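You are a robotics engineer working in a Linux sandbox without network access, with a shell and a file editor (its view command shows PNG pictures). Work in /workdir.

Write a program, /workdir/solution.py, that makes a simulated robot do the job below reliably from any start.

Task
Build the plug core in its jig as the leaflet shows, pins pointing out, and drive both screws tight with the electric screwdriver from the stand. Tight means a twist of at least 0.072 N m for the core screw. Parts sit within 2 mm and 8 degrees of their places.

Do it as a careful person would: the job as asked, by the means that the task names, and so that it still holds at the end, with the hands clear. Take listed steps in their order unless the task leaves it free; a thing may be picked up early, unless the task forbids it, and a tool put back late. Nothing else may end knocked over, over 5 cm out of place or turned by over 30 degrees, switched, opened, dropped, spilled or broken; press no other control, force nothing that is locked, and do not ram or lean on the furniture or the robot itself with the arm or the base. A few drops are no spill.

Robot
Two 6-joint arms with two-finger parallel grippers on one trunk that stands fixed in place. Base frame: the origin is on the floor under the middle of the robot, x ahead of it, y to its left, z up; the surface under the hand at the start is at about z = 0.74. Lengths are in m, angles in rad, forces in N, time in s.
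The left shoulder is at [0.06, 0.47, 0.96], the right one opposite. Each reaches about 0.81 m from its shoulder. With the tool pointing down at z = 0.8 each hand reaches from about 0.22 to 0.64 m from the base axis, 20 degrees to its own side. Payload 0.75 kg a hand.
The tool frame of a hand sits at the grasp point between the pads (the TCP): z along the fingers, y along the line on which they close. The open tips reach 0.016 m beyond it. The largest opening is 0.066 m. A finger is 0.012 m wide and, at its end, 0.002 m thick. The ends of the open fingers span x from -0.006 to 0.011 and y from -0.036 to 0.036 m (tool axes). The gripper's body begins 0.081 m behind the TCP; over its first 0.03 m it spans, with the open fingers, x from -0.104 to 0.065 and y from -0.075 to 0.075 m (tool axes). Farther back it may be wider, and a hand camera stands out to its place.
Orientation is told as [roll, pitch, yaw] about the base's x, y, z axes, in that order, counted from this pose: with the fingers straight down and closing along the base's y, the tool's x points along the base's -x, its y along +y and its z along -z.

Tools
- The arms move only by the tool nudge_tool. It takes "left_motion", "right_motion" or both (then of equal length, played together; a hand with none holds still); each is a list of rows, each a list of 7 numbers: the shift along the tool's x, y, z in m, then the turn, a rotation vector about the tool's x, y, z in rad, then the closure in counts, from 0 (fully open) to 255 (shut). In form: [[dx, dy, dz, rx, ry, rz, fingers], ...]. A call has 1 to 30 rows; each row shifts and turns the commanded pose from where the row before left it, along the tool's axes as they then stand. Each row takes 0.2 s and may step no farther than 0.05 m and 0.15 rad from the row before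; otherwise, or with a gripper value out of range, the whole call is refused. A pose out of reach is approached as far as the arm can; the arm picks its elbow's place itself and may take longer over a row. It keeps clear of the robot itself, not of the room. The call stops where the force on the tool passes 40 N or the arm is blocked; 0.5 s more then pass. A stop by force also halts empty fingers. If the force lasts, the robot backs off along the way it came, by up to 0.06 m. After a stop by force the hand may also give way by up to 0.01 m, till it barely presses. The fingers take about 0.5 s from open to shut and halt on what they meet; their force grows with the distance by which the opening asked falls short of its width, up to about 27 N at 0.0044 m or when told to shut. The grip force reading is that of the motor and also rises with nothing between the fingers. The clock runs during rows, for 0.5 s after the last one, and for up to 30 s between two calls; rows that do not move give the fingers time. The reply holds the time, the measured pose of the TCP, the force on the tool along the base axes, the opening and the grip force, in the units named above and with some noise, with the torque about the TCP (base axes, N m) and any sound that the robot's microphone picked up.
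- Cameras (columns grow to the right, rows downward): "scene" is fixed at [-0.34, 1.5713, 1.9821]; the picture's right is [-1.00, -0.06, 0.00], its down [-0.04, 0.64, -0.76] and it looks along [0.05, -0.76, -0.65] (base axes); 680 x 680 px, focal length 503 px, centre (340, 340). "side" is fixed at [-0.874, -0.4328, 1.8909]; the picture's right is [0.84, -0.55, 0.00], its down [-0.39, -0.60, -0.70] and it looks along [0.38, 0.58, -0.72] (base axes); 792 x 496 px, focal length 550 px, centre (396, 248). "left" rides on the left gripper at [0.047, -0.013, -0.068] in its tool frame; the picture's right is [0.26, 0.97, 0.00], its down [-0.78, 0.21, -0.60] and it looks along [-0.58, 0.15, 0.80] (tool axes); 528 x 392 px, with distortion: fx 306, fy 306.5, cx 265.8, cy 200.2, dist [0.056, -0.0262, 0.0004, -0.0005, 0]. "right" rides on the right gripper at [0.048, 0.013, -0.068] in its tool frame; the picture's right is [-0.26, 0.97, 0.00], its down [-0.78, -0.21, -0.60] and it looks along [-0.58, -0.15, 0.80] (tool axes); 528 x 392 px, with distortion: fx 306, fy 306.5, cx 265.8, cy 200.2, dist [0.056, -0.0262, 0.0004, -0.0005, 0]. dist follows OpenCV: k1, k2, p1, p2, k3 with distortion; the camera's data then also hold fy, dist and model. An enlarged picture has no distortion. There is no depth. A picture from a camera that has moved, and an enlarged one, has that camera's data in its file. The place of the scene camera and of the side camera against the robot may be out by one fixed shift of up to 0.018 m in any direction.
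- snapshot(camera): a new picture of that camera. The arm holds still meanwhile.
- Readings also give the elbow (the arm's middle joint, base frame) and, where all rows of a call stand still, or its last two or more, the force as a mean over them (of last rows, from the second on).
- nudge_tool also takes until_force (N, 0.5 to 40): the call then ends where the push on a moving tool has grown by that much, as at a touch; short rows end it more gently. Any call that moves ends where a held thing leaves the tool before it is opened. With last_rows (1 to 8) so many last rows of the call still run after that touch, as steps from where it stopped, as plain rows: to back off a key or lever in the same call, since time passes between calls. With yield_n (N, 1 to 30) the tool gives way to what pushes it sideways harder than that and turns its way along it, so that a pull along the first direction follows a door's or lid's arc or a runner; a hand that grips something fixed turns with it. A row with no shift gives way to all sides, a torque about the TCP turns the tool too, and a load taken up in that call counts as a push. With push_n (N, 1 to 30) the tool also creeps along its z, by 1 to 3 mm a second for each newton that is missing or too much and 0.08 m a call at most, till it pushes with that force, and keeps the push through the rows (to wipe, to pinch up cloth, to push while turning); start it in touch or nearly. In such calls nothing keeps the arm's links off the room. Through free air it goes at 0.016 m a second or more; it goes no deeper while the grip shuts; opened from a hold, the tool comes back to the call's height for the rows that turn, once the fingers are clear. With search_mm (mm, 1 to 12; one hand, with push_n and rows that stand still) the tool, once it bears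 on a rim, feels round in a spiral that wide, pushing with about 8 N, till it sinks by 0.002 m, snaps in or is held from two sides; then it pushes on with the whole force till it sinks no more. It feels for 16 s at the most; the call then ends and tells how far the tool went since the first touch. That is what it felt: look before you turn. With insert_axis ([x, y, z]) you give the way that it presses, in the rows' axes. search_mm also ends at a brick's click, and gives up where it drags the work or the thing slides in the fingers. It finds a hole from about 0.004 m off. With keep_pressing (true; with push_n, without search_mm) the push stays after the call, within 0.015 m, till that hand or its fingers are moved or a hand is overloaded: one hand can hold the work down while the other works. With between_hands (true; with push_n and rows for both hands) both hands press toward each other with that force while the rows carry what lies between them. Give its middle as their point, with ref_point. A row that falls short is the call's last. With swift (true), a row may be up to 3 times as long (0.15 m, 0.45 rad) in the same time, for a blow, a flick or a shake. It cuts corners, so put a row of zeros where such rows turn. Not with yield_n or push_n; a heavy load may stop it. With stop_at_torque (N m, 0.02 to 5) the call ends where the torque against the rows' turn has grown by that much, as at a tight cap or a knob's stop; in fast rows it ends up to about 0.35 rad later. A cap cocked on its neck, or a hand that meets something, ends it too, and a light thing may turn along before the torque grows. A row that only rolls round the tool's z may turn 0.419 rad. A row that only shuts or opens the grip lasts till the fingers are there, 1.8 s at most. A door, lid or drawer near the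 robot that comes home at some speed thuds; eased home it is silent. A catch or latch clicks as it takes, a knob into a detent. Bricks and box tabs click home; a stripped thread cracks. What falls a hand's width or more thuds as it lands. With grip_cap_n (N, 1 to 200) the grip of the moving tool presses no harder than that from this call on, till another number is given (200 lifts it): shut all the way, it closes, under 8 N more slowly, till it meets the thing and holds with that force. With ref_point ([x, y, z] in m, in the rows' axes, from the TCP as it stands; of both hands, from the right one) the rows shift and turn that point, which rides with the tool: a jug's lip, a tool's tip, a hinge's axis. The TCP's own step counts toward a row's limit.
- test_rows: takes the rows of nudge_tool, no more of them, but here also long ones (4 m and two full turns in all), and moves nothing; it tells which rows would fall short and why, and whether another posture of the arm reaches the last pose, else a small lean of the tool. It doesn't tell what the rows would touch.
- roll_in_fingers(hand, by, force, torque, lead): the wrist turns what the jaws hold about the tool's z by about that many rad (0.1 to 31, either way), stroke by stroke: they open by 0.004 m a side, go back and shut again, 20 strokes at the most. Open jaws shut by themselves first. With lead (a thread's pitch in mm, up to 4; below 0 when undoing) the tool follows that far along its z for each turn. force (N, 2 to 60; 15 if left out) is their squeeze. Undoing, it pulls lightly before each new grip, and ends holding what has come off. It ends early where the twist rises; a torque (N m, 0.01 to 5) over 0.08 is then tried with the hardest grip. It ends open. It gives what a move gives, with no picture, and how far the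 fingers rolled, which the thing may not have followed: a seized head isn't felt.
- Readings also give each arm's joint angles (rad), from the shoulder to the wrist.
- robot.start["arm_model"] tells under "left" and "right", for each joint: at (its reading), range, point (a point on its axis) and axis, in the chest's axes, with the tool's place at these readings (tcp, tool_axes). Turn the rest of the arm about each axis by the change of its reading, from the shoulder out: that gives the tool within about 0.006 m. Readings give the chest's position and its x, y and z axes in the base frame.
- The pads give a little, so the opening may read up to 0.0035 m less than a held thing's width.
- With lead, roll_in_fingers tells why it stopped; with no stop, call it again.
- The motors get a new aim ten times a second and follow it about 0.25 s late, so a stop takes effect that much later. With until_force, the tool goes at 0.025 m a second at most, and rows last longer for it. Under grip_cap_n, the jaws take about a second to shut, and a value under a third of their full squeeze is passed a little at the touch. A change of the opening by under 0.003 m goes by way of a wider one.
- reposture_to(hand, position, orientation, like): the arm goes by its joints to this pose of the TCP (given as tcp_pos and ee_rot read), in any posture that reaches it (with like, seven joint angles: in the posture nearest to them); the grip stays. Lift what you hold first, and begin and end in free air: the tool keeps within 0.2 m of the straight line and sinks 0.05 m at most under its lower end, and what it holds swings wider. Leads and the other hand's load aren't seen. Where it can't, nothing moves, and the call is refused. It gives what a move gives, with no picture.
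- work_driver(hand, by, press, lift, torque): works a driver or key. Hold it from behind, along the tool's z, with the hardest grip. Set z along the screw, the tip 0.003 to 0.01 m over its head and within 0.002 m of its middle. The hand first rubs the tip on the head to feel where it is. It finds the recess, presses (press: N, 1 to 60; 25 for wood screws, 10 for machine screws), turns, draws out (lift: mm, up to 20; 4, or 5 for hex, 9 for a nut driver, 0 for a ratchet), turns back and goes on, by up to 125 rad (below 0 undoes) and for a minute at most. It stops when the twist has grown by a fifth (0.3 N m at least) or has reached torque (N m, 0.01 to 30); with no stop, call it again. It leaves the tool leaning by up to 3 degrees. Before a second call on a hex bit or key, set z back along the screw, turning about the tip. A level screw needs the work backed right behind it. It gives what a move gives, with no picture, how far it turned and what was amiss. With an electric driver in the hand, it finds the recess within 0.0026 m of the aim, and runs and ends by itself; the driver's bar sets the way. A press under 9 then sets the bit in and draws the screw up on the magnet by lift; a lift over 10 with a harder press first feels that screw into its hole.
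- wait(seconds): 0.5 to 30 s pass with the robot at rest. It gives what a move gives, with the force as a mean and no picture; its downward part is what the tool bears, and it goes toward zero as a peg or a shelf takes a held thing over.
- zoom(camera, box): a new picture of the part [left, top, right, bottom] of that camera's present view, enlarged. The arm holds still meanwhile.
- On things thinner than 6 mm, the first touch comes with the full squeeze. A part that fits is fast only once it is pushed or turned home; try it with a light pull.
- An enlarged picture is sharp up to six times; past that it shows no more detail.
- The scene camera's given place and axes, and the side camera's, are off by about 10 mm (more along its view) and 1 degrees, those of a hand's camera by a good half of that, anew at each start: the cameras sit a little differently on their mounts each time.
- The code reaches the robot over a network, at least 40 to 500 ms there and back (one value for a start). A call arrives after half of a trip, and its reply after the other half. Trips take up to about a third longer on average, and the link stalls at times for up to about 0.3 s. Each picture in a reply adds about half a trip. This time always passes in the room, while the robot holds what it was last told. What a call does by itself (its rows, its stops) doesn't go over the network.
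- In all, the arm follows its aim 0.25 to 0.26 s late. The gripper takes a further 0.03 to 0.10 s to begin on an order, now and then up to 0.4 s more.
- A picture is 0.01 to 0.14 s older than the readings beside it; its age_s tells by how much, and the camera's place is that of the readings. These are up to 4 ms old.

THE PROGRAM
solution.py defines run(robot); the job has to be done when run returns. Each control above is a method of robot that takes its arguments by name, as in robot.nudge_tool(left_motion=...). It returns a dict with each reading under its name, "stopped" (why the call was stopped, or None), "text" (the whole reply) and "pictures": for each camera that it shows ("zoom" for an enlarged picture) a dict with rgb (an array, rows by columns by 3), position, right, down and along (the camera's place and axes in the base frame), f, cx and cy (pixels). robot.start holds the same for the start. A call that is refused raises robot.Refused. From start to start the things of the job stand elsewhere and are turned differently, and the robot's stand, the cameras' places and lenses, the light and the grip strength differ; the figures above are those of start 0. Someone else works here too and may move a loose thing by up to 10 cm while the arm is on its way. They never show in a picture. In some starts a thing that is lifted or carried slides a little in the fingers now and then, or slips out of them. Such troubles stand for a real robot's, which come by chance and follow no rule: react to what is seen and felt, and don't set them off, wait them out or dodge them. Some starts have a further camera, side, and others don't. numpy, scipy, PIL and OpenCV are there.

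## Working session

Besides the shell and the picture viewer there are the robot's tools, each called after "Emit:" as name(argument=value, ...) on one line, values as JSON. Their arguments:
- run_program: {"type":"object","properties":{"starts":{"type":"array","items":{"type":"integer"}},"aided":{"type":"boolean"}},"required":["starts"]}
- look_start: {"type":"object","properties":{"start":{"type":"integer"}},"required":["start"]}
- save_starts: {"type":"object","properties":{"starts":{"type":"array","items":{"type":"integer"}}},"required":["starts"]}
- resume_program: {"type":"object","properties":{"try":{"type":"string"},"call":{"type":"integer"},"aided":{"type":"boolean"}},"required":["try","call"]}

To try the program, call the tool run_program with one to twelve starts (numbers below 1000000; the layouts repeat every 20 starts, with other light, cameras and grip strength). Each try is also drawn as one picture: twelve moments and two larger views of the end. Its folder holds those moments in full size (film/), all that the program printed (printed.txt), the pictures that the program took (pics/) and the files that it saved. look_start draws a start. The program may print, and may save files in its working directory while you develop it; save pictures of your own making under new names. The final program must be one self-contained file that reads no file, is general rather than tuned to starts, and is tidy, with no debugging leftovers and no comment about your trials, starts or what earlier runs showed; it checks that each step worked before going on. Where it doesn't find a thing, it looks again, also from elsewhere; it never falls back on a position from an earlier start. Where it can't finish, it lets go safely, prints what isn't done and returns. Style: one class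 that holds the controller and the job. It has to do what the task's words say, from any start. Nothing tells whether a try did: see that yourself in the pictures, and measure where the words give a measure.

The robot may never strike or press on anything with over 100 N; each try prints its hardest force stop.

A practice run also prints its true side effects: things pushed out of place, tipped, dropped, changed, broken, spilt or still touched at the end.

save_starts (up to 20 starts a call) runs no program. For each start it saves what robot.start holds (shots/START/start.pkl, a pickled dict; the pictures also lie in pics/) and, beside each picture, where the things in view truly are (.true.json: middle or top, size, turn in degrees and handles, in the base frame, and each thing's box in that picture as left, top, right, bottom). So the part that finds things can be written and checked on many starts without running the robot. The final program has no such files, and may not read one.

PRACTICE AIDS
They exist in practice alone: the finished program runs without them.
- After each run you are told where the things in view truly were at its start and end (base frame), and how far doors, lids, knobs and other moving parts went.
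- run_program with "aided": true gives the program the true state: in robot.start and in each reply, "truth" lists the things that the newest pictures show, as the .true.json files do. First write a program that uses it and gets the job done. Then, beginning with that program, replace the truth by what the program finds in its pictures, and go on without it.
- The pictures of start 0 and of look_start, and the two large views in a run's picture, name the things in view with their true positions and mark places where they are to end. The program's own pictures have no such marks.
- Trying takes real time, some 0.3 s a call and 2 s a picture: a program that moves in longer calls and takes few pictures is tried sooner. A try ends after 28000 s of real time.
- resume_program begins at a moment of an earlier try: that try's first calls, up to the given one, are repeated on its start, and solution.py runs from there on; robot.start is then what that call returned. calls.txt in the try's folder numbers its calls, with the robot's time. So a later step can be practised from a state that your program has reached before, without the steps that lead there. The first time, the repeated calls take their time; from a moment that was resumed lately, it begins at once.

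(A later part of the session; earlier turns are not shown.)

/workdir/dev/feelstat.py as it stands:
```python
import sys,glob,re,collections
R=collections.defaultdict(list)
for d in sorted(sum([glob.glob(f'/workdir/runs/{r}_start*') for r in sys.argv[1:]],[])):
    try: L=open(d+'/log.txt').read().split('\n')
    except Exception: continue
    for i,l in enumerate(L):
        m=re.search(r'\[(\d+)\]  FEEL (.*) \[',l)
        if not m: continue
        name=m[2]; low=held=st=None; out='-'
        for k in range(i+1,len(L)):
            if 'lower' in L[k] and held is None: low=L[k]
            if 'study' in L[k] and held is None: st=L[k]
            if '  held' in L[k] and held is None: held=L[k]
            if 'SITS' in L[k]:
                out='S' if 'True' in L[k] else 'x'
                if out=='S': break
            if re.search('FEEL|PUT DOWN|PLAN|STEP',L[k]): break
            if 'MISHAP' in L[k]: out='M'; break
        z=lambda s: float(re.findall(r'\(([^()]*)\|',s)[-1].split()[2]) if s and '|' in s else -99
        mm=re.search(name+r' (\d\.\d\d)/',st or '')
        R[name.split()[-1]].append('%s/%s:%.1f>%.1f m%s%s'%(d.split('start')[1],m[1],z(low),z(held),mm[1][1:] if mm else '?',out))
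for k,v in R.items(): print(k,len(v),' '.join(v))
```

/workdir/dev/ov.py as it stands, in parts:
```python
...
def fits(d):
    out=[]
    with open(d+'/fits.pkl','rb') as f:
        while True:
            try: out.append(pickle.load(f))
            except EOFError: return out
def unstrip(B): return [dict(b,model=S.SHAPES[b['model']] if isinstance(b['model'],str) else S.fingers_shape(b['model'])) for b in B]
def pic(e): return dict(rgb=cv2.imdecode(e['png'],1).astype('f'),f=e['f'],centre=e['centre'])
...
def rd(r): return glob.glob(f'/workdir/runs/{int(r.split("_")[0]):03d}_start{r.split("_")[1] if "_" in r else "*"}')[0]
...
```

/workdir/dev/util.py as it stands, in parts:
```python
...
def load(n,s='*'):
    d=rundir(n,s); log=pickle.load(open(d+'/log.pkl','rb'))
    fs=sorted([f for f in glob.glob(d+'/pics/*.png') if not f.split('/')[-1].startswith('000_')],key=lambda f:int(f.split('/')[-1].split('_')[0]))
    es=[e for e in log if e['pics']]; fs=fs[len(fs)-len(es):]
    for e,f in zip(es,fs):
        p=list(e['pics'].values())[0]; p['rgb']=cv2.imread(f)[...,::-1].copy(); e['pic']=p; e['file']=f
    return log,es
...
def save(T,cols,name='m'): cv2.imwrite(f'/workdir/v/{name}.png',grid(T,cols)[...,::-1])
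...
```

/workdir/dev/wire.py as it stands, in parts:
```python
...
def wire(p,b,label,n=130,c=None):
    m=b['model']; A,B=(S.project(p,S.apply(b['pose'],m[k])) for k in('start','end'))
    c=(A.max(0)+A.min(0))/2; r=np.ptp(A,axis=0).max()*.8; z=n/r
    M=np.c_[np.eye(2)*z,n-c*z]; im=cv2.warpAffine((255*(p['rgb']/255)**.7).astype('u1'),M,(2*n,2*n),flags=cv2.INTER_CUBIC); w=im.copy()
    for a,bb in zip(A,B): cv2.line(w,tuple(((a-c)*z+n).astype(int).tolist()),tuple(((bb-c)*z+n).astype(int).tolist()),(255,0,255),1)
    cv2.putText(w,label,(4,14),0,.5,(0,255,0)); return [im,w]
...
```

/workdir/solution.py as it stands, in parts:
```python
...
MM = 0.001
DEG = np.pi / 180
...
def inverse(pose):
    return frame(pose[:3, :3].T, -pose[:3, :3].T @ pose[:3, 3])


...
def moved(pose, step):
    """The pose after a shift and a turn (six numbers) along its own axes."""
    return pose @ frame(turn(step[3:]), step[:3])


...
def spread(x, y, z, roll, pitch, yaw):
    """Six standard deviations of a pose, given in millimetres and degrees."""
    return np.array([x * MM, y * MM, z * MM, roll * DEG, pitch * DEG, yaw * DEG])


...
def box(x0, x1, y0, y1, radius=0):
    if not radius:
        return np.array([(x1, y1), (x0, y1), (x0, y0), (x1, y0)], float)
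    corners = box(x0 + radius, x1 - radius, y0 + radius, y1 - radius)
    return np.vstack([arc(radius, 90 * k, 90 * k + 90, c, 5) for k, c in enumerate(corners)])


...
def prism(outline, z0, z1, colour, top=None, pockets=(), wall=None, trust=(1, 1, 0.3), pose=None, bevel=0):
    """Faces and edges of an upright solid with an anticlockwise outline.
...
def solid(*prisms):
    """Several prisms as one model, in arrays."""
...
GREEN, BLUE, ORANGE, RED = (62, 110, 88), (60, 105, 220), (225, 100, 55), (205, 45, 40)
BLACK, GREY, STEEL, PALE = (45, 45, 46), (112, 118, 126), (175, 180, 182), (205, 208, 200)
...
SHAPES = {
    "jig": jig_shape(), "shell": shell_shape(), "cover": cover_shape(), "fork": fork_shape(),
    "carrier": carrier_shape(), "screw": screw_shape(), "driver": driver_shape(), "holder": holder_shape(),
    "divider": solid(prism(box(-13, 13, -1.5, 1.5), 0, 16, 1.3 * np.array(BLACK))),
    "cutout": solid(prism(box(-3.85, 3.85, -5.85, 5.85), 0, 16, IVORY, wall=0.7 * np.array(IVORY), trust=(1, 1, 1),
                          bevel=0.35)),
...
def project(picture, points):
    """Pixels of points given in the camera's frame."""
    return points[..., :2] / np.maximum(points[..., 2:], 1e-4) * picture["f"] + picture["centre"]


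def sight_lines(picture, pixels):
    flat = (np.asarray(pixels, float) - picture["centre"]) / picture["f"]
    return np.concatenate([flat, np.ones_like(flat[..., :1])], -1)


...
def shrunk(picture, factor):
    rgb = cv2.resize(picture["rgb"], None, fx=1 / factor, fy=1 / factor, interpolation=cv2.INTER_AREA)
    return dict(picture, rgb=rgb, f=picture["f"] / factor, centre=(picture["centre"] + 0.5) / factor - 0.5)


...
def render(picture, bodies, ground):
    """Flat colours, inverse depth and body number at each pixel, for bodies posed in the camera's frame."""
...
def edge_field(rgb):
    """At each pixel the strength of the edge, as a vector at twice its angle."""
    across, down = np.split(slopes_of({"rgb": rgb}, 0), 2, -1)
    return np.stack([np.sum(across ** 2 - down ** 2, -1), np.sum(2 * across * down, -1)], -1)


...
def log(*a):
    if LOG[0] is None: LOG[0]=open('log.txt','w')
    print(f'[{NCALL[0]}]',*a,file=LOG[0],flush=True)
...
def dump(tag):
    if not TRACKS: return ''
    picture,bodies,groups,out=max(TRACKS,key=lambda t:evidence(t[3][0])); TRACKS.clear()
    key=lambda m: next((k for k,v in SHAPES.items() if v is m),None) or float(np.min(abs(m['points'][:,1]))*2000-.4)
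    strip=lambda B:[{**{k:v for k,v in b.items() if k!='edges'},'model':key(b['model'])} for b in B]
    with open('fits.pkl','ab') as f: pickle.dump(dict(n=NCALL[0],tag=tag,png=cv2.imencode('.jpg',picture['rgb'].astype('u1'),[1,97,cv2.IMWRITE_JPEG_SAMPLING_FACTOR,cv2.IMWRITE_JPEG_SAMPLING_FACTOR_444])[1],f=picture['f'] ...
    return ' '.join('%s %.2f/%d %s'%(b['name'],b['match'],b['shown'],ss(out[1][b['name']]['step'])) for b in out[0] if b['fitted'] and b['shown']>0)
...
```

View /workdir/v/m.png

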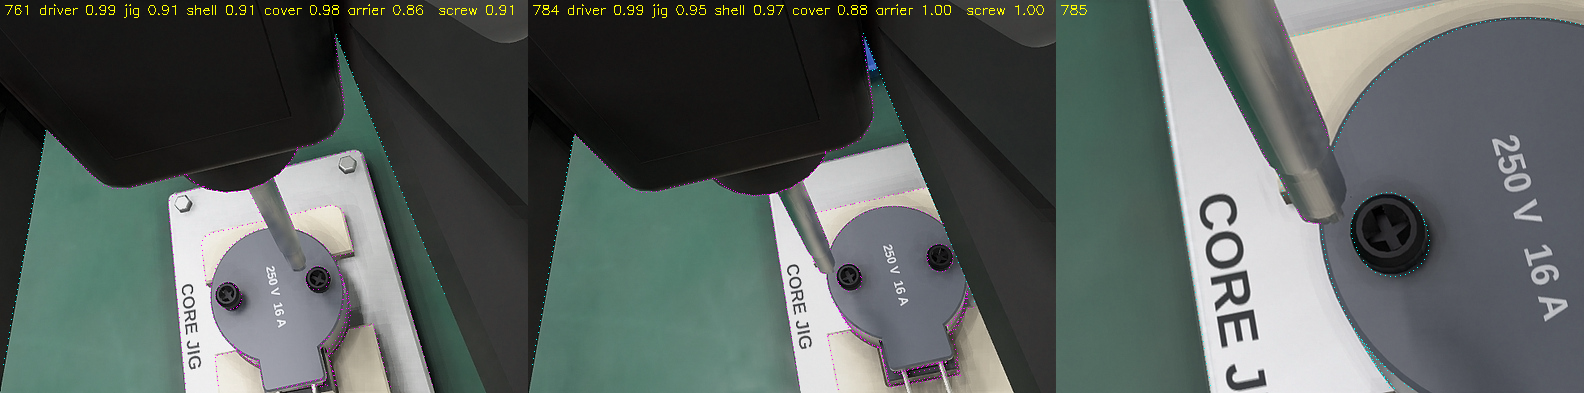

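```bash
cd /workdir && python dev/feelstat.py 033 | sed -E 's/>-?[0-9.]+ m[.0-9?]+//g'; grep -h HOLD runs/033_start*/log.txt | wc -l; for d in runs/033_start*; do grep HOLD $d/log.txt | awk -v s=${d#*start} '{n=NF; split($(n-2),a,">"); t=$n; if (t=="None" || (a[2]-t)^2>=9 || (a[1]-t)^2>=16 || /False/) print s,$0}'; done | sed -E 's/ +HOLD//; s/first |second //' | cut -c1-150
```

```text
shell 13 21/103:2.7S 27/96:0.7S 28/86:2.6S 29/152:3.1S 30/106:1.3S 32/126:0.8S 33/92:1.8S 34/109:0.5S 36/139:0.9S 41/106:5.4- 41/149:3.3S 42/88:1.0S 59/157:1.1S
fork 26 21/168:1.5S 21/220:3.1S 27/145:0.6S 27/193:0.8S 28/140:1.5S 28/194:1.0S 29/218:3.0S 29/286:1.5S 30/167:1.4S 30/228:1.6S 32/188:1.2S 32/245:2.6S 33/151:0.4S 33/212:8.6- 33/233:1.2S 34/155:-0.4S 34/209:8.1- 34/237:2.6S 36/185:2.1S 36/243:1.4S 41/211:2.2S 41/269:-0.3S 42/152:1.5S 42/223:1.4S 59/212:0.6S 59/273:0.9S
divider 41 21/280:2.5S 27/244:9.5- 27/268:9.4- 27/292:8.9- 27/315:9.4- 27/346:8.9- 27/435:8.1- 27/452:8.0- 27/479:5.9- 27/500:15.3- 27/523:7.4- 27/619:6.9- 27/646:7.7- 27/667:7.6- 27/684:7.6- 27/716:7.6- 27/801:3.8S 28/261:1.1S 29/349:1.9S 30/343:2.6S 32/367:6.2- 32/405:3.0S 33/290:2.0S 34/286:2.1S 36/294:8.8- 36/322:16.5- 36/344:9.0- 36/369:8.9- 36/395:8.6- 36/482:7.9- 36/501:7.7- 36/530:7.8- 36/550:2.7S 41/320:2.3S 42/359:14.1- 42/383:6.7- 42/402:13.6- 42/426:6.6- 42/446:13.8- 42/573:2.8S 59/332:0.7S
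cutout 12 21/331:1.9S 27/864:-0.2S 28/313:1.7S 29/403:0.6S 30/391:1.4S 32/523:1.0S 33/345:0.6S 34/339:0.5S 36/664:2.0S 41/367:-0.4S 42/731:3.7S 59/517:1.6S
carrier 13 21/397:1.1S 27/926:1.5S 28/365:0.9S 29/475:2.0S 30/446:1.4S 32/579:2.2S 33/399:9.4- 33/418:2.7S 34/386:0.6S 36/722:1.7S 41/419:1.1S 42/789:2.6S 59/564:1.8S
cover 15 21/453:-0.1S 27/994:0.4S 28/424:-0.2S 29/530:3.5- 29/554:0.3S 30/501:1.6S 32/626:0.4S 33/482:1.0S 34/438:0.1S 36/782:2.7- 36/813:2.0S 41/467:1.4S 42/846:0.7S 59/619:4.0- 59/645:0.6S
screw 26 21/515:2.4S 21/567:5.0S 27/1058:0.3S 27/1107:0.2S 28/480:0.9S 28/547:1.5S 29/612:-0.1S 29/666:0.3S 30/557:12.6- 30/581:0.4S 30/641:0.9S 32/691:2.0S 32/768:-0.0S 33/541:0.5S 33/597:0.4S 34/487:1.3S 34/544:-0.3S 36/869:-0.3S 36/924:0.6S 41/528:11.7- 41/558:1.0S 41/610:-0.6S 42/895:1.4S 42/948:0.5S 59/699:1.1S 59/757:0.1S
132
21 [215] fork True 300 -2.0/+3 m0.79; 303 -2.0/+3 m0.77; 247 -2.6/+7 m0.70; 229 -2.3/-1 m0.53; tilt 0>4 true 5
21 [273] divider True 228 +1.5/-4 m0.49; 286 -1.1/+11 m0.59; 280 -1.0/+7 m0.91; 263 -1.6/-10 m0.72; tilt 0>11 true 1
21 [392] carrier True 622 +0.3/+6 m0.81; 622 +0.3/+6 m0.81; 620 +0.0/+13 m0.82; 523 +0.1/-9 m0.67; tilt 0>6 true 1
21 [510] screw True 137 -0.2/-1 m0.83; 151 -0.3/-18 m0.94; 150 -0.3/-15 m0.93; 150 -0.3/-11 m0.98; tilt 1>11 true 3
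21 [562] screw True 158 -2.0/-2 m1.00; 178 -2.3/-5 m1.00; 172 -1.4/+4 m0.83; 163 -1.9/-0 m1.00; tilt 1>5 true 5
27 [239] divider True 175 -2.7/+2 m0.48; 304 -0.3/-11 m0.88; 201 +2.1/-24 m0.51; 175 -2.7/+2 m0.48; tilt 0>10 true 0
27 [263] divider True 327 -0.0/+0 m0.88; 330 +0.2/-3 m0.82; 327 -0.0/+0 m0.88; 288 -1.5/-31 m0.67; tilt 0>0 true 11
27 [285] divider True 329 -0.0/-0 m0.90; 329 -0.0/-0 m0.90; 319 +0.2/-3 m0.76; 263 -1.2/-26 m0.72; tilt 1>1 true 11
27 [310] divider True 327 -0.0/-0 m0.89; 347 +0.2/-3 m0.77; 327 -0.0/-0 m0.89; 284 -1.6/-31 m0.67; tilt 0>3 true 11
27 [341] divider True 364 -0.0/-0 m0.76; 364 -0.0/-0 m0.76; 326 -1.4/-22 m0.73; 284 -0.3/+5 m0.87; tilt 1>1 true 14
27 [364] divider True 310 -0.0/+0 m0.81; 310 -0.0/+0 m0.81; 291 -1.4/-22 m0.72; 286 -0.3/+5 m0.87; tilt 0>0 true 14
27 [429] divider True 580 +2.7/-8 m0.88; 580 +2.7/-8 m0.88; 301 +1.6/+7 m0.74; 280 +1.4/+11 m0.67; tilt 1>9 true 1
27 [447] divider True 508 -0.1/+0 m0.90; 526 -0.0/-0 m0.90; 311 -1.6/+16 m0.89; 262 -2.8/+50 m0.57; tilt 0>0 true 9
27 [474] divider True 477 -0.0/+0 m0.89; 478 -0.1/+0 m0.89; 292 -1.7/+18 m0.84; 231 -2.8/+49 m0.55; tilt 0>0 true 9
27 [495] divider True 499 -0.1/+1 m0.89; 499 -0.1/+1 m0.89; 348 -1.6/+16 m0.89; 254 -2.7/+47 m0.56; tilt 0>1 true 9
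27 [516] divider True 494 -0.0/+0 m0.88; 497 +0.0/-0 m0.87; 350 -1.5/+16 m0.87; 284 -1.6/+18 m0.79; tilt 0>1 true 8
27 [545] divider True 489 -0.0/+0 m0.88; 491 -0.0/+0 m0.87; 336 -1.5/+16 m0.86; 278 -1.7/+19 m0.81; tilt 1>1 true 9
27 [613] divider True 420 +3.2/-8 m0.92; 462 +3.1/-8 m0.86; 333 +2.9/-3 m0.85; 208 -2.9/+48 m0.55; tilt 0>8 true 179
27 [641] divider True 542 -0.1/+1 m0.90; 544 -0.1/+1 m0.91; 400 +1.1/-9 m0.68; 285 -5.4/+50 m0.61; tilt 0>1 true 172
27 [662] divider True 525 +0.0/-1 m0.91; 555 +0.1/-1 m0.87; 356 +0.9/-10 m0.71; 319 -4.5/+35 m0.71; tilt 1>1 true 174
27 [679] divider True 522 -0.0/+0 m0.91; 535 +0.0/+0 m0.87; 283 -5.6/+50 m0.63; 244 -5.0/+37 m0.65; tilt 0>0 true 173
27 [711] divider True 517 -0.0/-0 m0.88; 549 +0.0/-0 m0.87; 274 -5.7/+50 m0.62; 235 -3.2/+22 m0.76; tilt 0>0 true 173
27 [729] divider True 543 -0.0/+0 m0.87; 548 +0.0/+0 m0.87; 265 -4.6/+37 m0.71; 252 -5.6/+50 m0.63; tilt 0>0 true 173
27 [794] divider True 310 +2.5/-2 m0.87; 379 +2.7/-7 m0.89; 310 +2.5/-2 m0.87; 267 +3.4/-12 m0.63; tilt 1>8 true 3
27 [921] carrier True 454 +0.4/-2 m0.67; 520 +0.9/-5 m0.66; 464 +0.8/-8 m0.64; 454 +0.4/-2 m0.67; tilt 0>5 true 1
27 [1102] screw True 143 -0.2/-4 m0.94; 155 -0.2/-7 m0.94; 148 -0.4/-25 m0.89; 143 -0.2/-4 m0.94; tilt 0>7 true 8
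28 [135] fork True 410 -1.0/-4 m0.94; 436 -1.0/-4 m0.95; 253 -1.6/+0 m0.78; 189 -2.1/+5 m0.58; tilt 0>4 true 0
28 [189] fork True 461 -0.7/-3 m0.90; 474 -0.7/-4 m0.89; 374 -0.7/-7 m0.61; 226 -0.8/+13 m0.39; tilt 0>4 true 0
28 [256] divider True 397 -1.4/-5 m0.88; 400 -1.4/-6 m0.88; 271 -1.3/-1 m0.74; 226 -1.0/+15 m0.71; tilt 0>7 true 1
28 [307] cutout True 240 -2.6/-1 m0.85; 249 -2.3/-4 m0.83; 240 -2.6/-1 m0.85; 240 -2.3/-7 m0.87; tilt 0>4 true 1
28 [542] screw True 130 -1.6/-4 m1.00; 144 -1.6/-6 m1.00; 129 -2.1/-16 m1.00; 126 -1.5/+1 m0.79; tilt 0>5 true 4
29 [661] screw True 138 -0.0/-2 m0.96; 144 +0.0/-4 m0.94; 129 +0.1/+5 m0.99; 128 +0.0/+11 m1.00; tilt 0>4 true 7
30 [162] fork True 289 -0.1/-0 m0.82; 319 -0.2/-4 m0.88; 295 -0.2/+0 m0.63; 144 -0.9/+24 m0.42; tilt 0>4 true 1
30 [386] cutout True 243 -2.2/-2 m0.81; 253 -1.9/-4 m0.71; 243 -2.2/-2 m0.81; 192 -5.5/+31 m0.66; tilt 0>4 true 0
30 [552] screw True 178 -0.7/+1 m1.00; 193 -0.6/-6 m0.92; 187 -0.9/+6 m0.93; 178 -0.7/+1 m1.00; tilt 0>6 true 3
30 [575] screw True 166 +0.4/-1 m0.93; 172 +0.2/+13 m0.84; 170 +0.3/+10 m0.90; 166 +0.4/-1 m0.93; tilt 0>1 true 4
30 [636] screw True 185 -0.2/-0 m0.96; 197 -0.4/+11 m0.89; 185 -0.2/-1 m0.96; 185 -0.3/+3 m0.98; tilt 0>0 true 4
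32 [303] divider True 182 -0.6/-0 m0.89; 327 +0.2/+14 m0.87; 243 +2.1/-16 m0.52; 221 +4.7/-28 m0.50; tilt 0>14 true 16
32 [574] carrier True 178 -0.5/+4 m0.71; 338 -1.2/-3 m0.72; 272 +1.4/-22 m0.48; 224 +0.7/-11 m0.58; tilt 0>4 true 1
32 [685] screw True 141 +1.3/+1 m0.85; 148 +1.3/-2 m0.79; 129 +1.5/+7 m0.87; 122 +1.7/+14 m0.98; tilt 1>2 true 5
33 [413] carrier True 426 -0.1/+0 m0.79; 428 -0.1/+0 m0.79; 419 -0.3/-3 m0.75; 413 -1.7/-30 m0.50; tilt 0>0 true 3
34 [231] fork True 278 -0.6/+3 m0.79; 285 -0.6/+3 m0.79; 204 -1.2/+6 m0.68; 143 -1.6/-12 m0.69; tilt 0>3 true 4
34 [280] divider True 393 -0.3/-6 m0.89; 443 -0.3/-8 m0.96; 393 -0.3/-6 m0.89; 192 -0.7/+14 m0.79; tilt 0>9 true 1
34 [381] carrier True 590 -0.5/-0 m0.78; 621 -0.4/-1 m0.72; 595 -0.3/+15 m0.66; 579 -1.2/+3 m0.64; tilt 0>1 true 4
36 [289] divider True 206 -3.1/+1 m0.52; 271 -0.5/-10 m0.75; 262 +1.5/-22 m0.72; 213 -3.1/+1 m0.52; tilt 0>10 true 0
36 [317] divider True 252 -0.0/+0 m0.82; 299 +0.3/-5 m0.87; 263 -2.6/+11 m0.52; 252 -0.0/+0 m0.82; tilt 0>5 true 10
36 [338] divider True 353 -0.0/+0 m0.85; 353 -0.0/+0 m0.85; 276 -1.0/-26 m0.67; 271 -0.4/+5 m0.81; tilt 0>0 true 15
36 [364] divider True 300 -0.0/-0 m0.83; 352 +0.0/-0 m0.83; 293 -0.4/+5 m0.81; 282 -1.0/-28 m0.66; tilt 0>0 true 15
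36 [390] divider True 305 -0.0/-0 m0.84; 308 -0.0/-0 m0.82; 282 -0.4/+5 m0.78; 262 -0.9/-25 m0.70; tilt 0>0 true 15
36 [413] divider True 286 -0.0/+0 m0.85; 292 -0.0/+0 m0.86; 255 -3.1/+15 m0.56; 249 -0.9/-25 m0.71; tilt 0>0 true 15
36 [476] divider True 237 +0.8/+7 m0.86; 485 +2.5/-9 m0.87; 322 -1.9/+39 m0.83; 285 -2.1/+47 m0.70; tilt 2>11 true 3
36 [496] divider True 467 +0.1/+1 m0.87; 476 +0.1/+1 m0.87; 328 -3.4/+45 m0.67; 323 -1.7/+17 m0.86; tilt 0>1 true 9
36 [525] divider True 477 +0.1/-1 m0.84; 494 +0.1/-1 m0.86; 338 -3.4/+45 m0.67; 290 -1.8/+17 m0.80; tilt 0>2 true 6
36 [544] divider True 408 +0.0/+0 m0.85; 430 +0.0/-0 m0.86; 264 -3.5/+43 m0.62; 227 -2.1/+21 m0.77; tilt 0>1 true 8
36 [659] cutout True 223 -0.3/-1 m0.62; 281 -0.0/-4 m0.65; 173 -3.0/+30 m0.62; 138 +4.4/-34 m0.67; tilt 0>4 true 1
36 [717] carrier True 406 +2.8/+0 m0.65; 529 +1.1/-0 m0.64; 527 +2.0/-8 m0.86; 526 +2.0/-5 m0.82; tilt 0>1 true 6
36 [920] screw True 130 -0.1/-2 m0.95; 144 -0.1/+0 m0.99; 125 -0.1/-3 m0.95; 104 -0.7/-13 m0.70; tilt 0>1 true 4
41 [414] carrier True 648 +0.7/+11 m0.83; 664 +0.8/+11 m0.83; 595 -0.2/+1 m0.79; 561 +0.6/-8 m0.68; tilt 0>12 true 1
41 [523] screw True 105 +0.8/-4 m0.84; 128 -0.3/-22 m0.90; 116 -0.2/-19 m0.91; 113 +0.3/-13 m0.83; tilt 1>21 true 8
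41 [552] screw True 107 -0.0/+1 m1.00; 130 +1.3/+22 m1.00; 109 -0.0/+0 m1.00; 106 +0.6/+10 m0.89; tilt 0>22 true 24
41 [605] screw True 133 +0.7/+1 m0.84; 145 +0.7/+0 m0.82; 135 +0.6/-16 m0.92; 132 +0.6/-20 m0.89; tilt 1>1 true 10
42 [354] divider True 365 +1.8/+2 m0.90; 525 +3.5/-12 m0.83; 506 +3.4/-9 m0.89; 403 +4.1/-15 m0.56; tilt 0>13 true 2
42 [377] divider True 364 -1.9/+14 m0.90; 496 -0.0/-0 m0.82; 415 -4.4/+47 m0.79; 391 -3.0/+26 m0.89; tilt 0>0 true 12
42 [397] divider True 473 -0.0/+0 m0.82; 473 -0.0/+0 m0.82; 451 -3.3/+31 m0.85; 427 -2.0/+15 m0.86; tilt 0>0 true 12
42 [419] divider True 472 -0.0/+0 m0.81; 472 -0.0/+0 m0.81; 373 -4.4/+48 m0.79; 365 -2.0/+15 m0.90; tilt 0>0 true 12
42 [439] divider True 458 +0.0/+0 m0.80; 458 +0.0/+0 m0.80; 408 -3.2/+31 m0.86; 388 -4.3/+48 m0.78; tilt 0>0 true 12
42 [462] divider True 472 -0.0/+0 m0.81; 472 -0.0/+0 m0.81; 397 -3.3/+31 m0.84; 396 -4.4/+47 m0.79; tilt 0>0 true 12
42 [567] divider True 334 -3.2/+2 m0.94; 340 -3.1/+2 m0.94; 296 -3.1/+4 m0.83; 254 -3.0/-13 m0.76; tilt 0>2 true 179
42 [660] cutout True 307 -1.1/+3 m0.78; 316 -1.1/+3 m0.81; 213 +1.2/-35 m0.50; 208 +1.3/-51 m0.70; tilt 90>93 true 90
42 [725] cutout True 277 +0.7/+4 m0.86; 277 +0.7/+4 m0.86; 260 +0.3/+16 m0.75; 256 +1.6/-5 m0.63; tilt 0>3 true 0
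42 [941] screw True 150 +1.3/-0 m0.99; 160 +1.3/-7 m0.98; 159 +1.2/-4 m0.95; 150 +1.3/-0 m0.99; tilt 0>4 true 5
59 [326] divider True 425 -0.5/-4 m0.90; 431 -0.5/-5 m0.90; 281 -0.2/+3 m0.78; 199 +1.1/+25 m0.69; tilt 1>5 true 0
59 [439] cutout True 124 -3.1/-5 m0.71; 172 -3.0/-21 m0.68; 127 -3.0/-12 m0.74; 126 -3.1/-5 m0.72; tilt 0>21 true 0
59 [441] cutout True 197 +0.0/-0 m0.74; 201 -0.0/-0 m0.74; 138 +0.2/+16 m0.71; 123 -0.0/+30 m0.49; tilt 21>21 true 0
59 [693] screw True 160 -0.1/+1 m0.92; 165 -0.3/-9 m0.99; 163 -0.1/+2 m0.95; 162 -0.3/-7 m0.99; tilt 0>3 true 10
```

```bash
cd /workdir && awk '/STEP return_driver/{f=1} f' runs/033_start41/log.txt | grep -v -E "CHECKPOINT|TRUTH|MAP|ERR|held" | sed -E 's/ \| /|/g; s/\] +/]/' | cut -c1-150 | head -34
```

```text
[707]STEP return_driver
[708]travel r [0.37 1.04 0.79 1.17 1.08 1.47] (0.3 1.3 5.0|0.9 -0.7 -0.0)
[709]study r stand 1.00/470 (-0.4 2.1 -0.9|0.0 -0.0 0.2) driver 0.99/777 (0.0 -0.0 -0.1|-0.0 -0.1 -0.0)
[714]approach 5 (2.1 0.2 6.1|0.3 -0.7 -0.0)
[715]study r stand 1.00/440 (0.2 0.3 -0.8|0.0 -0.0 0.2) driver 0.99/765 (-0.0 0.0 0.0|0.0 0.0 -0.0)
[717]approach 2 (0.7 0.6 -0.1|0.1 -0.3 -0.0)
[718]stir  [-1.1  0.   0.9] 0.0
[718]MISHAP the bit missed the hole of the stand
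[721]approach 3 (-0.4 0.7 -0.9|0.2 0.3 0.1)
[722]approach 1 (0.9 0.5 -1.2|-0.1 0.2 0.1)
[724]travel r [0.37 1.02 0.79 1.18 1.08 1.46] (-0.3 0.5 -11.9|-0.2 1.2 0.0)
[725]study r stand 1.00/630 (-0.0 1.4 -0.8|0.1 -0.1 0.1) driver 0.99/790 (-0.0 -0.0 0.1|-0.0 -0.0 -0.0)
[729]approach 4 (0.3 0.9 0.9|0.1 -0.1 -0.1)
[730]study r stand 0.98/515 (-0.1 0.4 -0.7|0.0 -0.0 0.1) driver 0.99/775 (0.0 0.0 -0.1|0.0 0.0 0.0)
[734]approach 4 (0.3 0.1 1.9|0.0 -0.2 -0.1)
[735]stir  [-1.1 -1.3  2.9] 0.0
[735]MISHAP the bit missed the hole of the stand
[738]approach 3 (-0.5 -0.2 2.1|0.1 -0.4 -0.1)
[739]approach 1 (0.1 -0.6 -3.9|-0.3 0.3 -0.2)
[741]travel r [0.38 1.03 0.77 1.18 1.08 1.46] (-0.6 -2.1 -10.6|-0.1 1.3 -0.2)
[742]study r stand 1.00/630 (-0.1 1.2 -0.6|0.1 -0.1 0.1) driver 0.98/785 (-0.0 -0.0 0.1|0.1 -0.3 0.1)
[745]approach 3 (0.0 0.2 -0.8|-0.1 0.2 -0.1)
[746]study r stand 0.99/550 (0.1 0.1 -0.7|0.0 -0.0 0.1) driver 0.98/767 (0.0 0.0 -0.1|0.0 0.0 -0.0)
[750]approach 4 (2.9 -0.8 1.0|-0.5 -0.3 -0.3)
[751]stir  [-2.4 -2.   4.1] 0.0
[751]MISHAP the bit missed the hole of the stand
[754]approach 3 (-0.3 -0.3 0.4|-0.1 0.1 -0.1)
[755]approach 1 (1.8 -0.1 2.1|0.1 -0.2 -0.3)
[757]travel r [0.37 1.03 0.79 1.19 1.07 1.45] (-0.2 0.2 -5.6|-0.2 0.4 0.1)
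[758]study r stand 1.00/630 (0.0 0.8 -0.6|0.1 -0.1 0.0) driver 0.99/772 (-0.0 -0.0 0.0|0.0 -0.2 0.1)
[761]approach 3 (0.7 0.5 1.7|0.1 -0.2 -0.3)
[762]study r stand 0.99/495 (-0.2 0.3 -0.5|0.0 -0.0 0.0) driver 0.99/772 (0.0 -0.0 -0.0|0.0 0.0 -0.0)
[766]approach 4 (0.7 -0.7 0.7|-0.1 -0.3 -0.1)
[767]stir  [-0.2 -0.4  0.4] 0.0
```

```bash
cd /workdir && cat dev/wire.py; sed -n 40,112p src/b_shapes.py; cat > dev/hv.py <<'E'
# hold viewer: raw | prior | result
import sys; sys.path[:0]=['/workdir','/workdir/dev']
from wire import *
T=[]
for arg in sys.argv[1:]:
    r,ns=arg.split(':'); F=fits(rd(r))
    for n in map(int,ns.split(',')):
        e=[e for e in F if e['n']==n and e['tag']=='hold'][0]; p=pic(e); name=list(e['groups'])[0]
        a=[b for b in unstrip(e['bodies']) if b['name']==name][0]; b=[b for b in unstrip(e['out']) if b['name']==name][0]
        T+=wire(p,b,'%s %d'%(r,n))
save(T,6)
E
python dev/hv.py 33_27:239,429,613,794 33_21:273 33_28:256 33_34:280 33_36:289,476 33_42:354,567 33_59:326
```

```text
# python dev/wire.py RUN:name:call,call ... : crops with full wireframe of that body
import sys; sys.path[:0]=['/workdir','/workdir/dev']
from ov import *
def wire(p,b,label,n=130,c=None):
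    m=b['model']; A,B=(S.project(p,S.apply(b['pose'],m[k])) for k in('start','end'))
    c=(A.max(0)+A.min(0))/2; r=np.ptp(A,axis=0).max()*.8; z=n/r
    M=np.c_[np.eye(2)*z,n-c*z]; im=cv2.warpAffine((255*(p['rgb']/255)**.7).astype('u1'),M,(2*n,2*n),flags=cv2.INTER_CUBIC); w=im.copy()
    for a,bb in zip(A,B): cv2.line(w,tuple(((a-c)*z+n).astype(int).tolist()),tuple(((bb-c)*z+n).astype(int).tolist()),(255,0,255),1)
    cv2.putText(w,label,(4,14),0,.5,(0,255,0)); return [im,w]
if __name__=='__main__':
  T=[]
  for arg in sys.argv[1:]:
    r,name,ns=arg.split(':'); F=fits(rd(r)); name=name.replace('_',' '); ns=[int(a) for a in ns.split(',')]
    for n in ns:
        e=[e for e in F if e['n']==n][-1]; b=[b for b in unstrip(e['out']) if b['name']==name]
        if b: T+=wire(pic(e),b[0],'%s %d %.2f'%(r,n,b[0]['match']))
  save(T,6)

def shell_shape():
    slots = [box(-5.45, 17.35, 4.25, 9.3), box(-5.45, 17.35, -9.3, -4.25), box(-7.95, 18.85, -2.05, 2.05),
             box(-18.4, -9.7, -6.35, 6.35), box(20.65, 32.4, -8.9, 8.9),
             arc(2.75, centre=(0, SCREW_HOLE), count=16), arc(2.75, centre=(0, -SCREW_HOLE), count=16)]
    return solid(prism(keyhole(25, 35, 12), 0, SHELL_FLANGE, 0.75 * np.array(GREY)),
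                 prism(keyhole(22, 35, 12), SHELL_FLANGE, SHELL_TOP, GREY, wall=0.5 * np.array(GREY),
                       pockets=[(slot, SLOT_FLOOR, 0.3) for slot in slots], trust=(1, 1, 0)))


def cover_shape():
    holes = [(arc(2.95, centre=(0, y), count=16), 14.5, 0.3) for y in (SCREW_HOLE, -SCREW_HOLE)]
    return solid(prism(arc(25, 30, 330, count=36), 0, 14, GREY, trust=(0, 1, 0.3)),
                 prism(keyhole(25, 32.9, 11.1), 14, 16, GREY, pockets=holes))


def fork_shape():
    prongs = [prism(box(x, x + 7.9, -2, 2), 10, 16, BRASS, trust=(0.6, 0.3, 0), bevel=0.5) for x in (-11, 3.1)]
    return solid(prism(box(-11, 11, -2, 2), 0, 11.2, BRASS, trust=(0.6, 0.6, 1), bevel=0.4), *prongs)


def carrier_shape():
    pins = [prism(box(5.5, 23.5, y - 0.75, y + 0.75), 7, 13, PALE, trust=(1, 0, 0)) for y in (-6.35, 6.35)]
    return solid(prism(box(-5.5, 5.5, -8.5, 8.5), 0, 16, 1.3 * np.array(BLACK)), *pins)


def screw_shape():
    return solid(prism(arc(2.5, count=16), 0, 16, BLACK, wall=BLACK),
                 prism(arc(4.3), 16, 21, BLACK, wall=BLACK, trust=(1, 1, 1)))


def driver_shape():
    chrome, plastic = {"wall": CHROME, "trust": (1, 1, 1)}, {"wall": BLACK, "trust": (1, 1, 1)}
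    return solid(prism(arc(0.85, count=12), 0, 5.5, CHROME, top=arc(2.9, count=12), **chrome),
                 prism(arc(2.9, count=12), 5.5, 23, CHROME, **chrome),
                 prism(arc(3.35, count=12), 23, 86, CHROME, wall=CHROME, trust=(0, 0.5, 0)),
                 prism(arc(7), 86, 94, BLACK, top=arc(13.8), **plastic),
                 prism(arc(13.8), 94, 117, BLACK, **plastic),
                 prism(box(-21, 21, -21, 21, 6), 116, 220, BLACK, bevel=2.8, **plastic),
                 prism(box(-4, 4, -30, -13), 99, 107, RED, wall=RED, trust=(0.3, 0.3, 0.3)))


def finger_section(z, opening, side):
    """The outline of one finger at the height z of the tool's frame."""
    x0, x1, inner, outer = (np.interp(z, (-81, -50, -30, 15.5), row) for row in
                            ((-30, -23.1, -16.3, -0.8), (22, 22.2, 18.2, 9.1), (4, 5, 4.4, 0.2), (28, 28, 21.7, 1.7)))
    return box(x0, x1, *sorted(side * (opening / 2 + y) for y in (inner, outer)))


def fingers_shape(opening):
    return solid(*[prism(finger_section(z0, opening, side), z0, z1, BLACK, top=finger_section(z1, opening, side),
                         wall=BLACK, trust=(trust, trust, 0))
                   for side in (1, -1) for z0, z1, trust in ((-30, 15.5, 1), (-50, -30, 0), (-70, -50, 0))])


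SHAPES = {
    "jig": jig_shape(), "shell": shell_shape(), "cover": cover_shape(), "fork": fork_shape(),
    "carrier": carrier_shape(), "screw": screw_shape(), "driver": driver_shape(), "holder": holder_shape(),
    "divider": solid(prism(box(-13, 13, -1.5, 1.5), 0, 16, 1.3 * np.array(BLACK))),
    "cutout": solid(prism(box(-3.85, 3.85, -5.85, 5.85), 0, 16, IVORY, wall=0.7 * np.array(IVORY), trust=(1, 1, 1),
                          bevel=0.35)),
    "tray": solid(prism(box(-105, 105, -55, 55, 12), 0, 14, BLUE, pockets=[(box(-99, 99, -49, 49, 9), 4, 0.95)])),
    "stand": solid(prism(box(-52, 52, -35.4, 35.4), 0, STAND_TOP, PALE, wall=0.72 * np.array(PALE),
                         pockets=[(arc(5.3, count=16), 6, 0.3)], trust=(1, 1, 0.5)),
                   prism(box(-72, 72, -10, 10), 0, 5, STEEL, trust=(0, 0, 0))),
    "leaflet": solid(prism(box(-210, 210, 0, 193), 0, 265, PALE, top=box(-210, 210, 130, 140), wall=PALE)),
}


def size_of(name):
    return np.ptp(SHAPES[kind_of(name)]["points"], axis=0).max()
```

View /workdir/v/m.png

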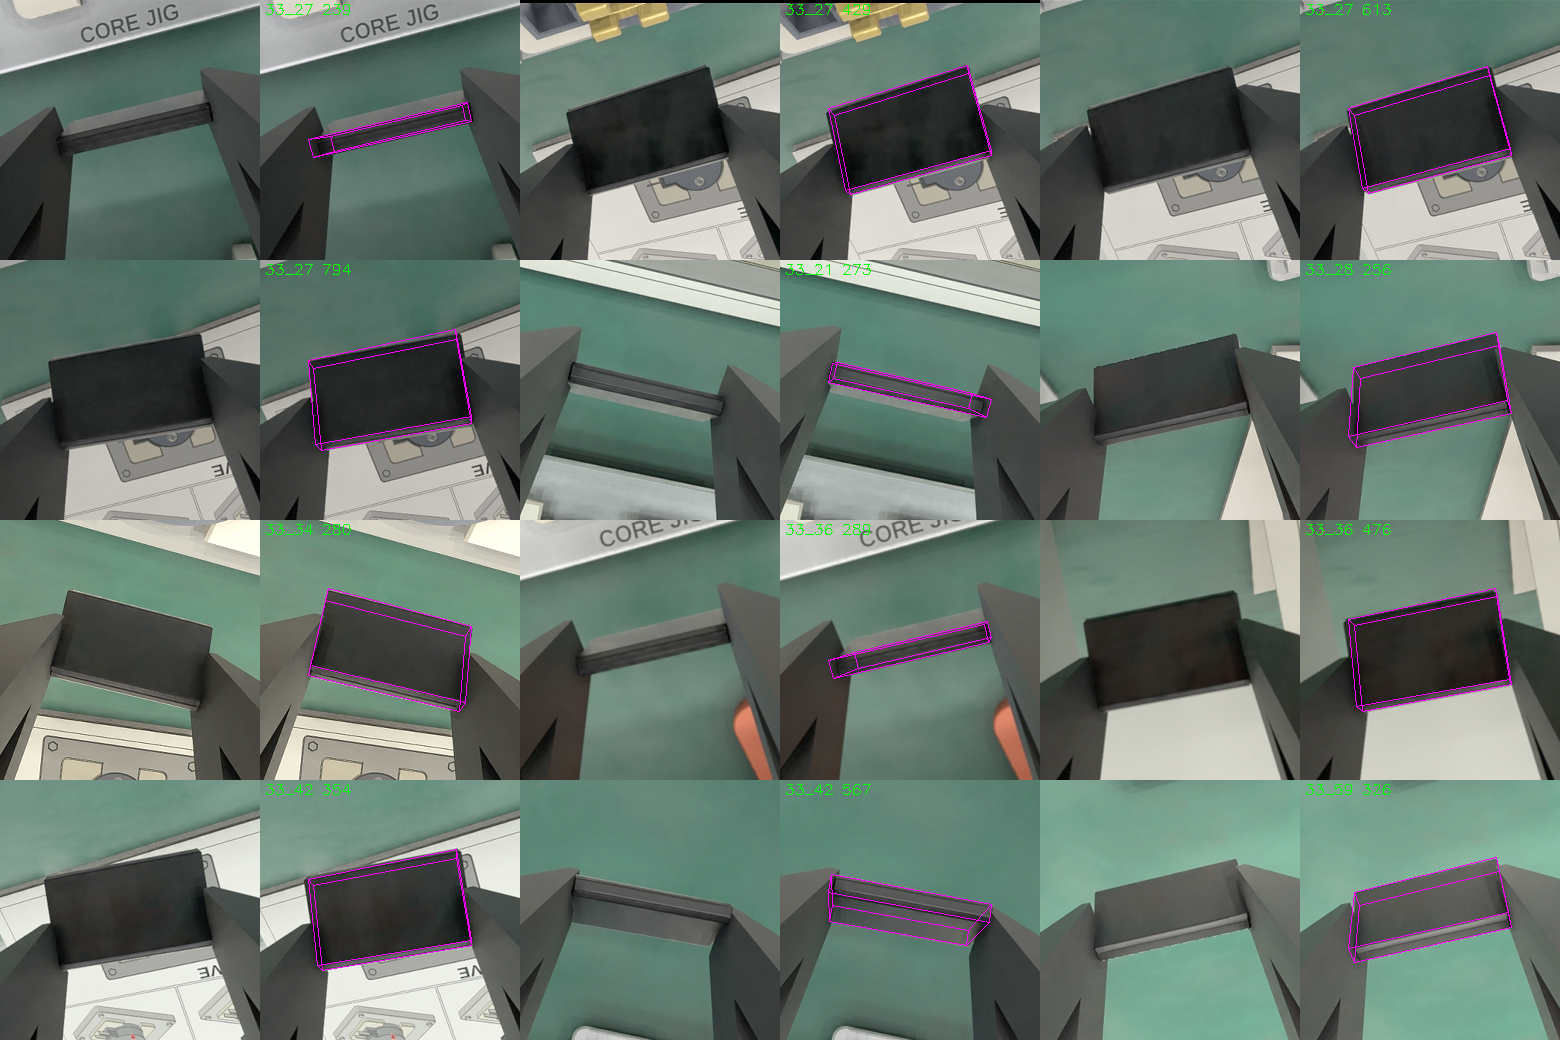

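```bash
cd /workdir && cat > dev/holdset.py <<'E'
import sys; sys.path[:0]=['/workdir','/workdir/dev']
from ov import *
import re
D=[]
for d in sorted(sum([glob.glob(f'/workdir/runs/{r}_start*') for r in sys.argv[1:]],[])):
    T={}; first=True
    for l in open(d+'/log.txt'):
        if ' pinch ' in l: first=True
        m=re.match(r'\[(\d+)\]\s+HOLD.* true (\S+)',l)
        if m: T[int(m[1])]=(None if m[2]=='None' else float(m[2]),first); first=False
    for e in fits(d):
        if e['tag']=='hold' and e['n'] in T: e.update(true=T[e['n']][0],first=T[e['n']][1],run=d.split('/')[-1].replace('_start','_')[1:],name=list(e['groups'])[0]); D.append(e)
pickle.dump(D,open('/workdir/dev/holds.pkl','wb')); print(len(D))
E
python dev/holdset.py 033; cat > dev/h2.py <<'E'
import sys; sys.path[:0]=['/workdir','/workdir/dev']
from ov import *
from solution import *
D=pickle.load(open('/workdir/dev/holds.pkl','rb'))
def table(e,model,tilts,depths,f=2,pen=.08):
    p=shrunk(pic(e),f); B=unstrip(e['bodies']); b=[b for b in B if b['name']==e['name']][0]; piv=e['groups'][e['name']]['pose']
    painted=dict(model,colour=255*abs(model['normal'])); 
    R=int(8*MM/piv[2,3]*p['f']); base=edge_field(render(p,B[:1],GREEN)[0]); field=edge_field(p['rgb']); field=np.pad(field,((R,R),(R,R),(0,0)))
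    off=np.stack(np.meshgrid(np.arange(-R,R+1),np.arange(-R,R+1)),-1); sh=(sight_lines(p,project(p,piv[:3,3])+off)*piv[2,3]-piv[:3,3])@piv[:3,:3]
    G=np.zeros((len(tilts),len(depths),4))
    for i,t in enumerate(tilts):
        for k,z in enumerate(depths):
            pose=moved(piv,spread(0,0,z,0,t,0))@inverse(piv)@b['pose']
            col,_,own=render(p,[B[0],dict(model=painted,pose=pose)],GREEN)
            dr=edge_field(col)*(cv2.dilate(np.uint8(own==0),np.ones((5,5)))==0)[...,None]
            en=np.sum(dr*dr); g=cv2.matchTemplate(field,dr,cv2.TM_CCORR)-pen*en-1e4*(abs(sh[...,1])>.8*MM)
            j=np.unravel_index(g.argmax(),g.shape); G[i,k]=g[j],sh[j][0]/MM,sh[j][1]/MM,g[j]/max(en,1)+pen
    return G
def tilt_of(e,t):
    B=unstrip(e['bodies']); b=[b for b in B if b['name']==e['name']][0]; piv=e['groups'][e['name']]['pose']; up=[b for b in B if b['name']=='jig'][0]['pose'][:3,2]
    return np.arccos(np.clip((moved(piv,spread(0,0,0,0,t,0))@inverse(piv)@b['pose'])[:3,2]@up,-1,1))/DEG
if __name__=='__main__':
    Z=np.arange(-6,6.1,1.5)
    def trial(kind,models):
        E=[e for e in D if e['first'] and e['name'].endswith(kind) and e['true'] is not None and min(e['true'],180-e['true'])<=2]
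        for k,m in models.items():
            Gs=[table(e,m,(-1.5,0,1.5),Z)[...,0].max(0) for e in E]; print(kind,k,len(E),'%.0f'%np.mean([g.max() for g in Gs]),[float(Z[g.argmax()]) for g in Gs])
    trial('divider',{(r,bv):solid(prism(box(-13,13,-1.5,1.5,r),0,16,BLACK,bevel=bv)) for r,bv in((0,0),(0,.3),(0,.5),(0,.8))})
    pins=lambda: [prism(box(5.5, 23.5, y - 0.75, y + 0.75), 7, 13, PALE) for y in (-6.35, 6.35)]
    trial('carrier',{bv:solid(prism(box(-5.5,5.5,-8.5,8.5),0,16,BLACK,bevel=bv),*pins()) for bv in(0,.5,1)})
    trial('fork',{0:SHAPES['fork']}); trial('cutout',{0:SHAPES['cutout']})
E
time python dev/h2.py; python dev/hv.py 33_21:392 33_27:921 33_32:574 33_34:381 33_36:717 33_41:414 33_28:135,307 33_59:439 33_41:523,605 33_21:510
```

```text
132
divider (0, 0) 15 343 [4.5, 1.5, 3.0, 6.0, 4.5, 3.0, 4.5, 1.5, -1.5, 6.0, 0.0, -4.5, 3.0, 6.0, 6.0]
divider (0, 0.3) 15 399 [4.5, 3.0, 1.5, 0.0, 4.5, 3.0, 3.0, 4.5, -3.0, 3.0, -4.5, 1.5, 0.0, 6.0, 1.5]
divider (0, 0.5) 15 412 [4.5, -4.5, 0.0, 4.5, 3.0, 1.5, 0.0, -6.0, -4.5, 3.0, 1.5, -1.5, -1.5, 4.5, 3.0]
divider (0, 0.8) 15 408 [3.0, 0.0, 0.0, 0.0, 1.5, 4.5, 3.0, 0.0, -1.5, 1.5, -6.0, -6.0, -1.5, 3.0, 4.5]
carrier 0 10 517 [-1.5, 1.5, 1.5, 1.5, 1.5, 6.0, 0.0, -3.0, -4.5, 0.0]
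carrier 0.5 10 617 [-1.5, -3.0, -3.0, 4.5, -1.5, 4.5, -3.0, -3.0, -4.5, -1.5]
carrier 1 10 661 [-1.5, -1.5, -3.0, 1.5, -1.5, 3.0, 0.0, -3.0, -4.5, -1.5]
fork 0 23 352 [-1.5, 0.0, 1.5, 3.0, 0.0, 0.0, 0.0, -1.5, 0.0, -4.5, 3.0, -1.5, -1.5, 1.5, -1.5, -1.5, -1.5, 3.0, 0.0, 0.0, 0.0, -3.0, -1.5]
cutout 0 15 217 [-3.0, 6.0, 1.5, 6.0, 1.5, 1.5, -1.5, 0.0, -1.5, -3.0, 6.0, 1.5, 3.0, 6.0, 0.0]
real	0m44.454s
user	0m44.115s
sys	0m0.191s
```

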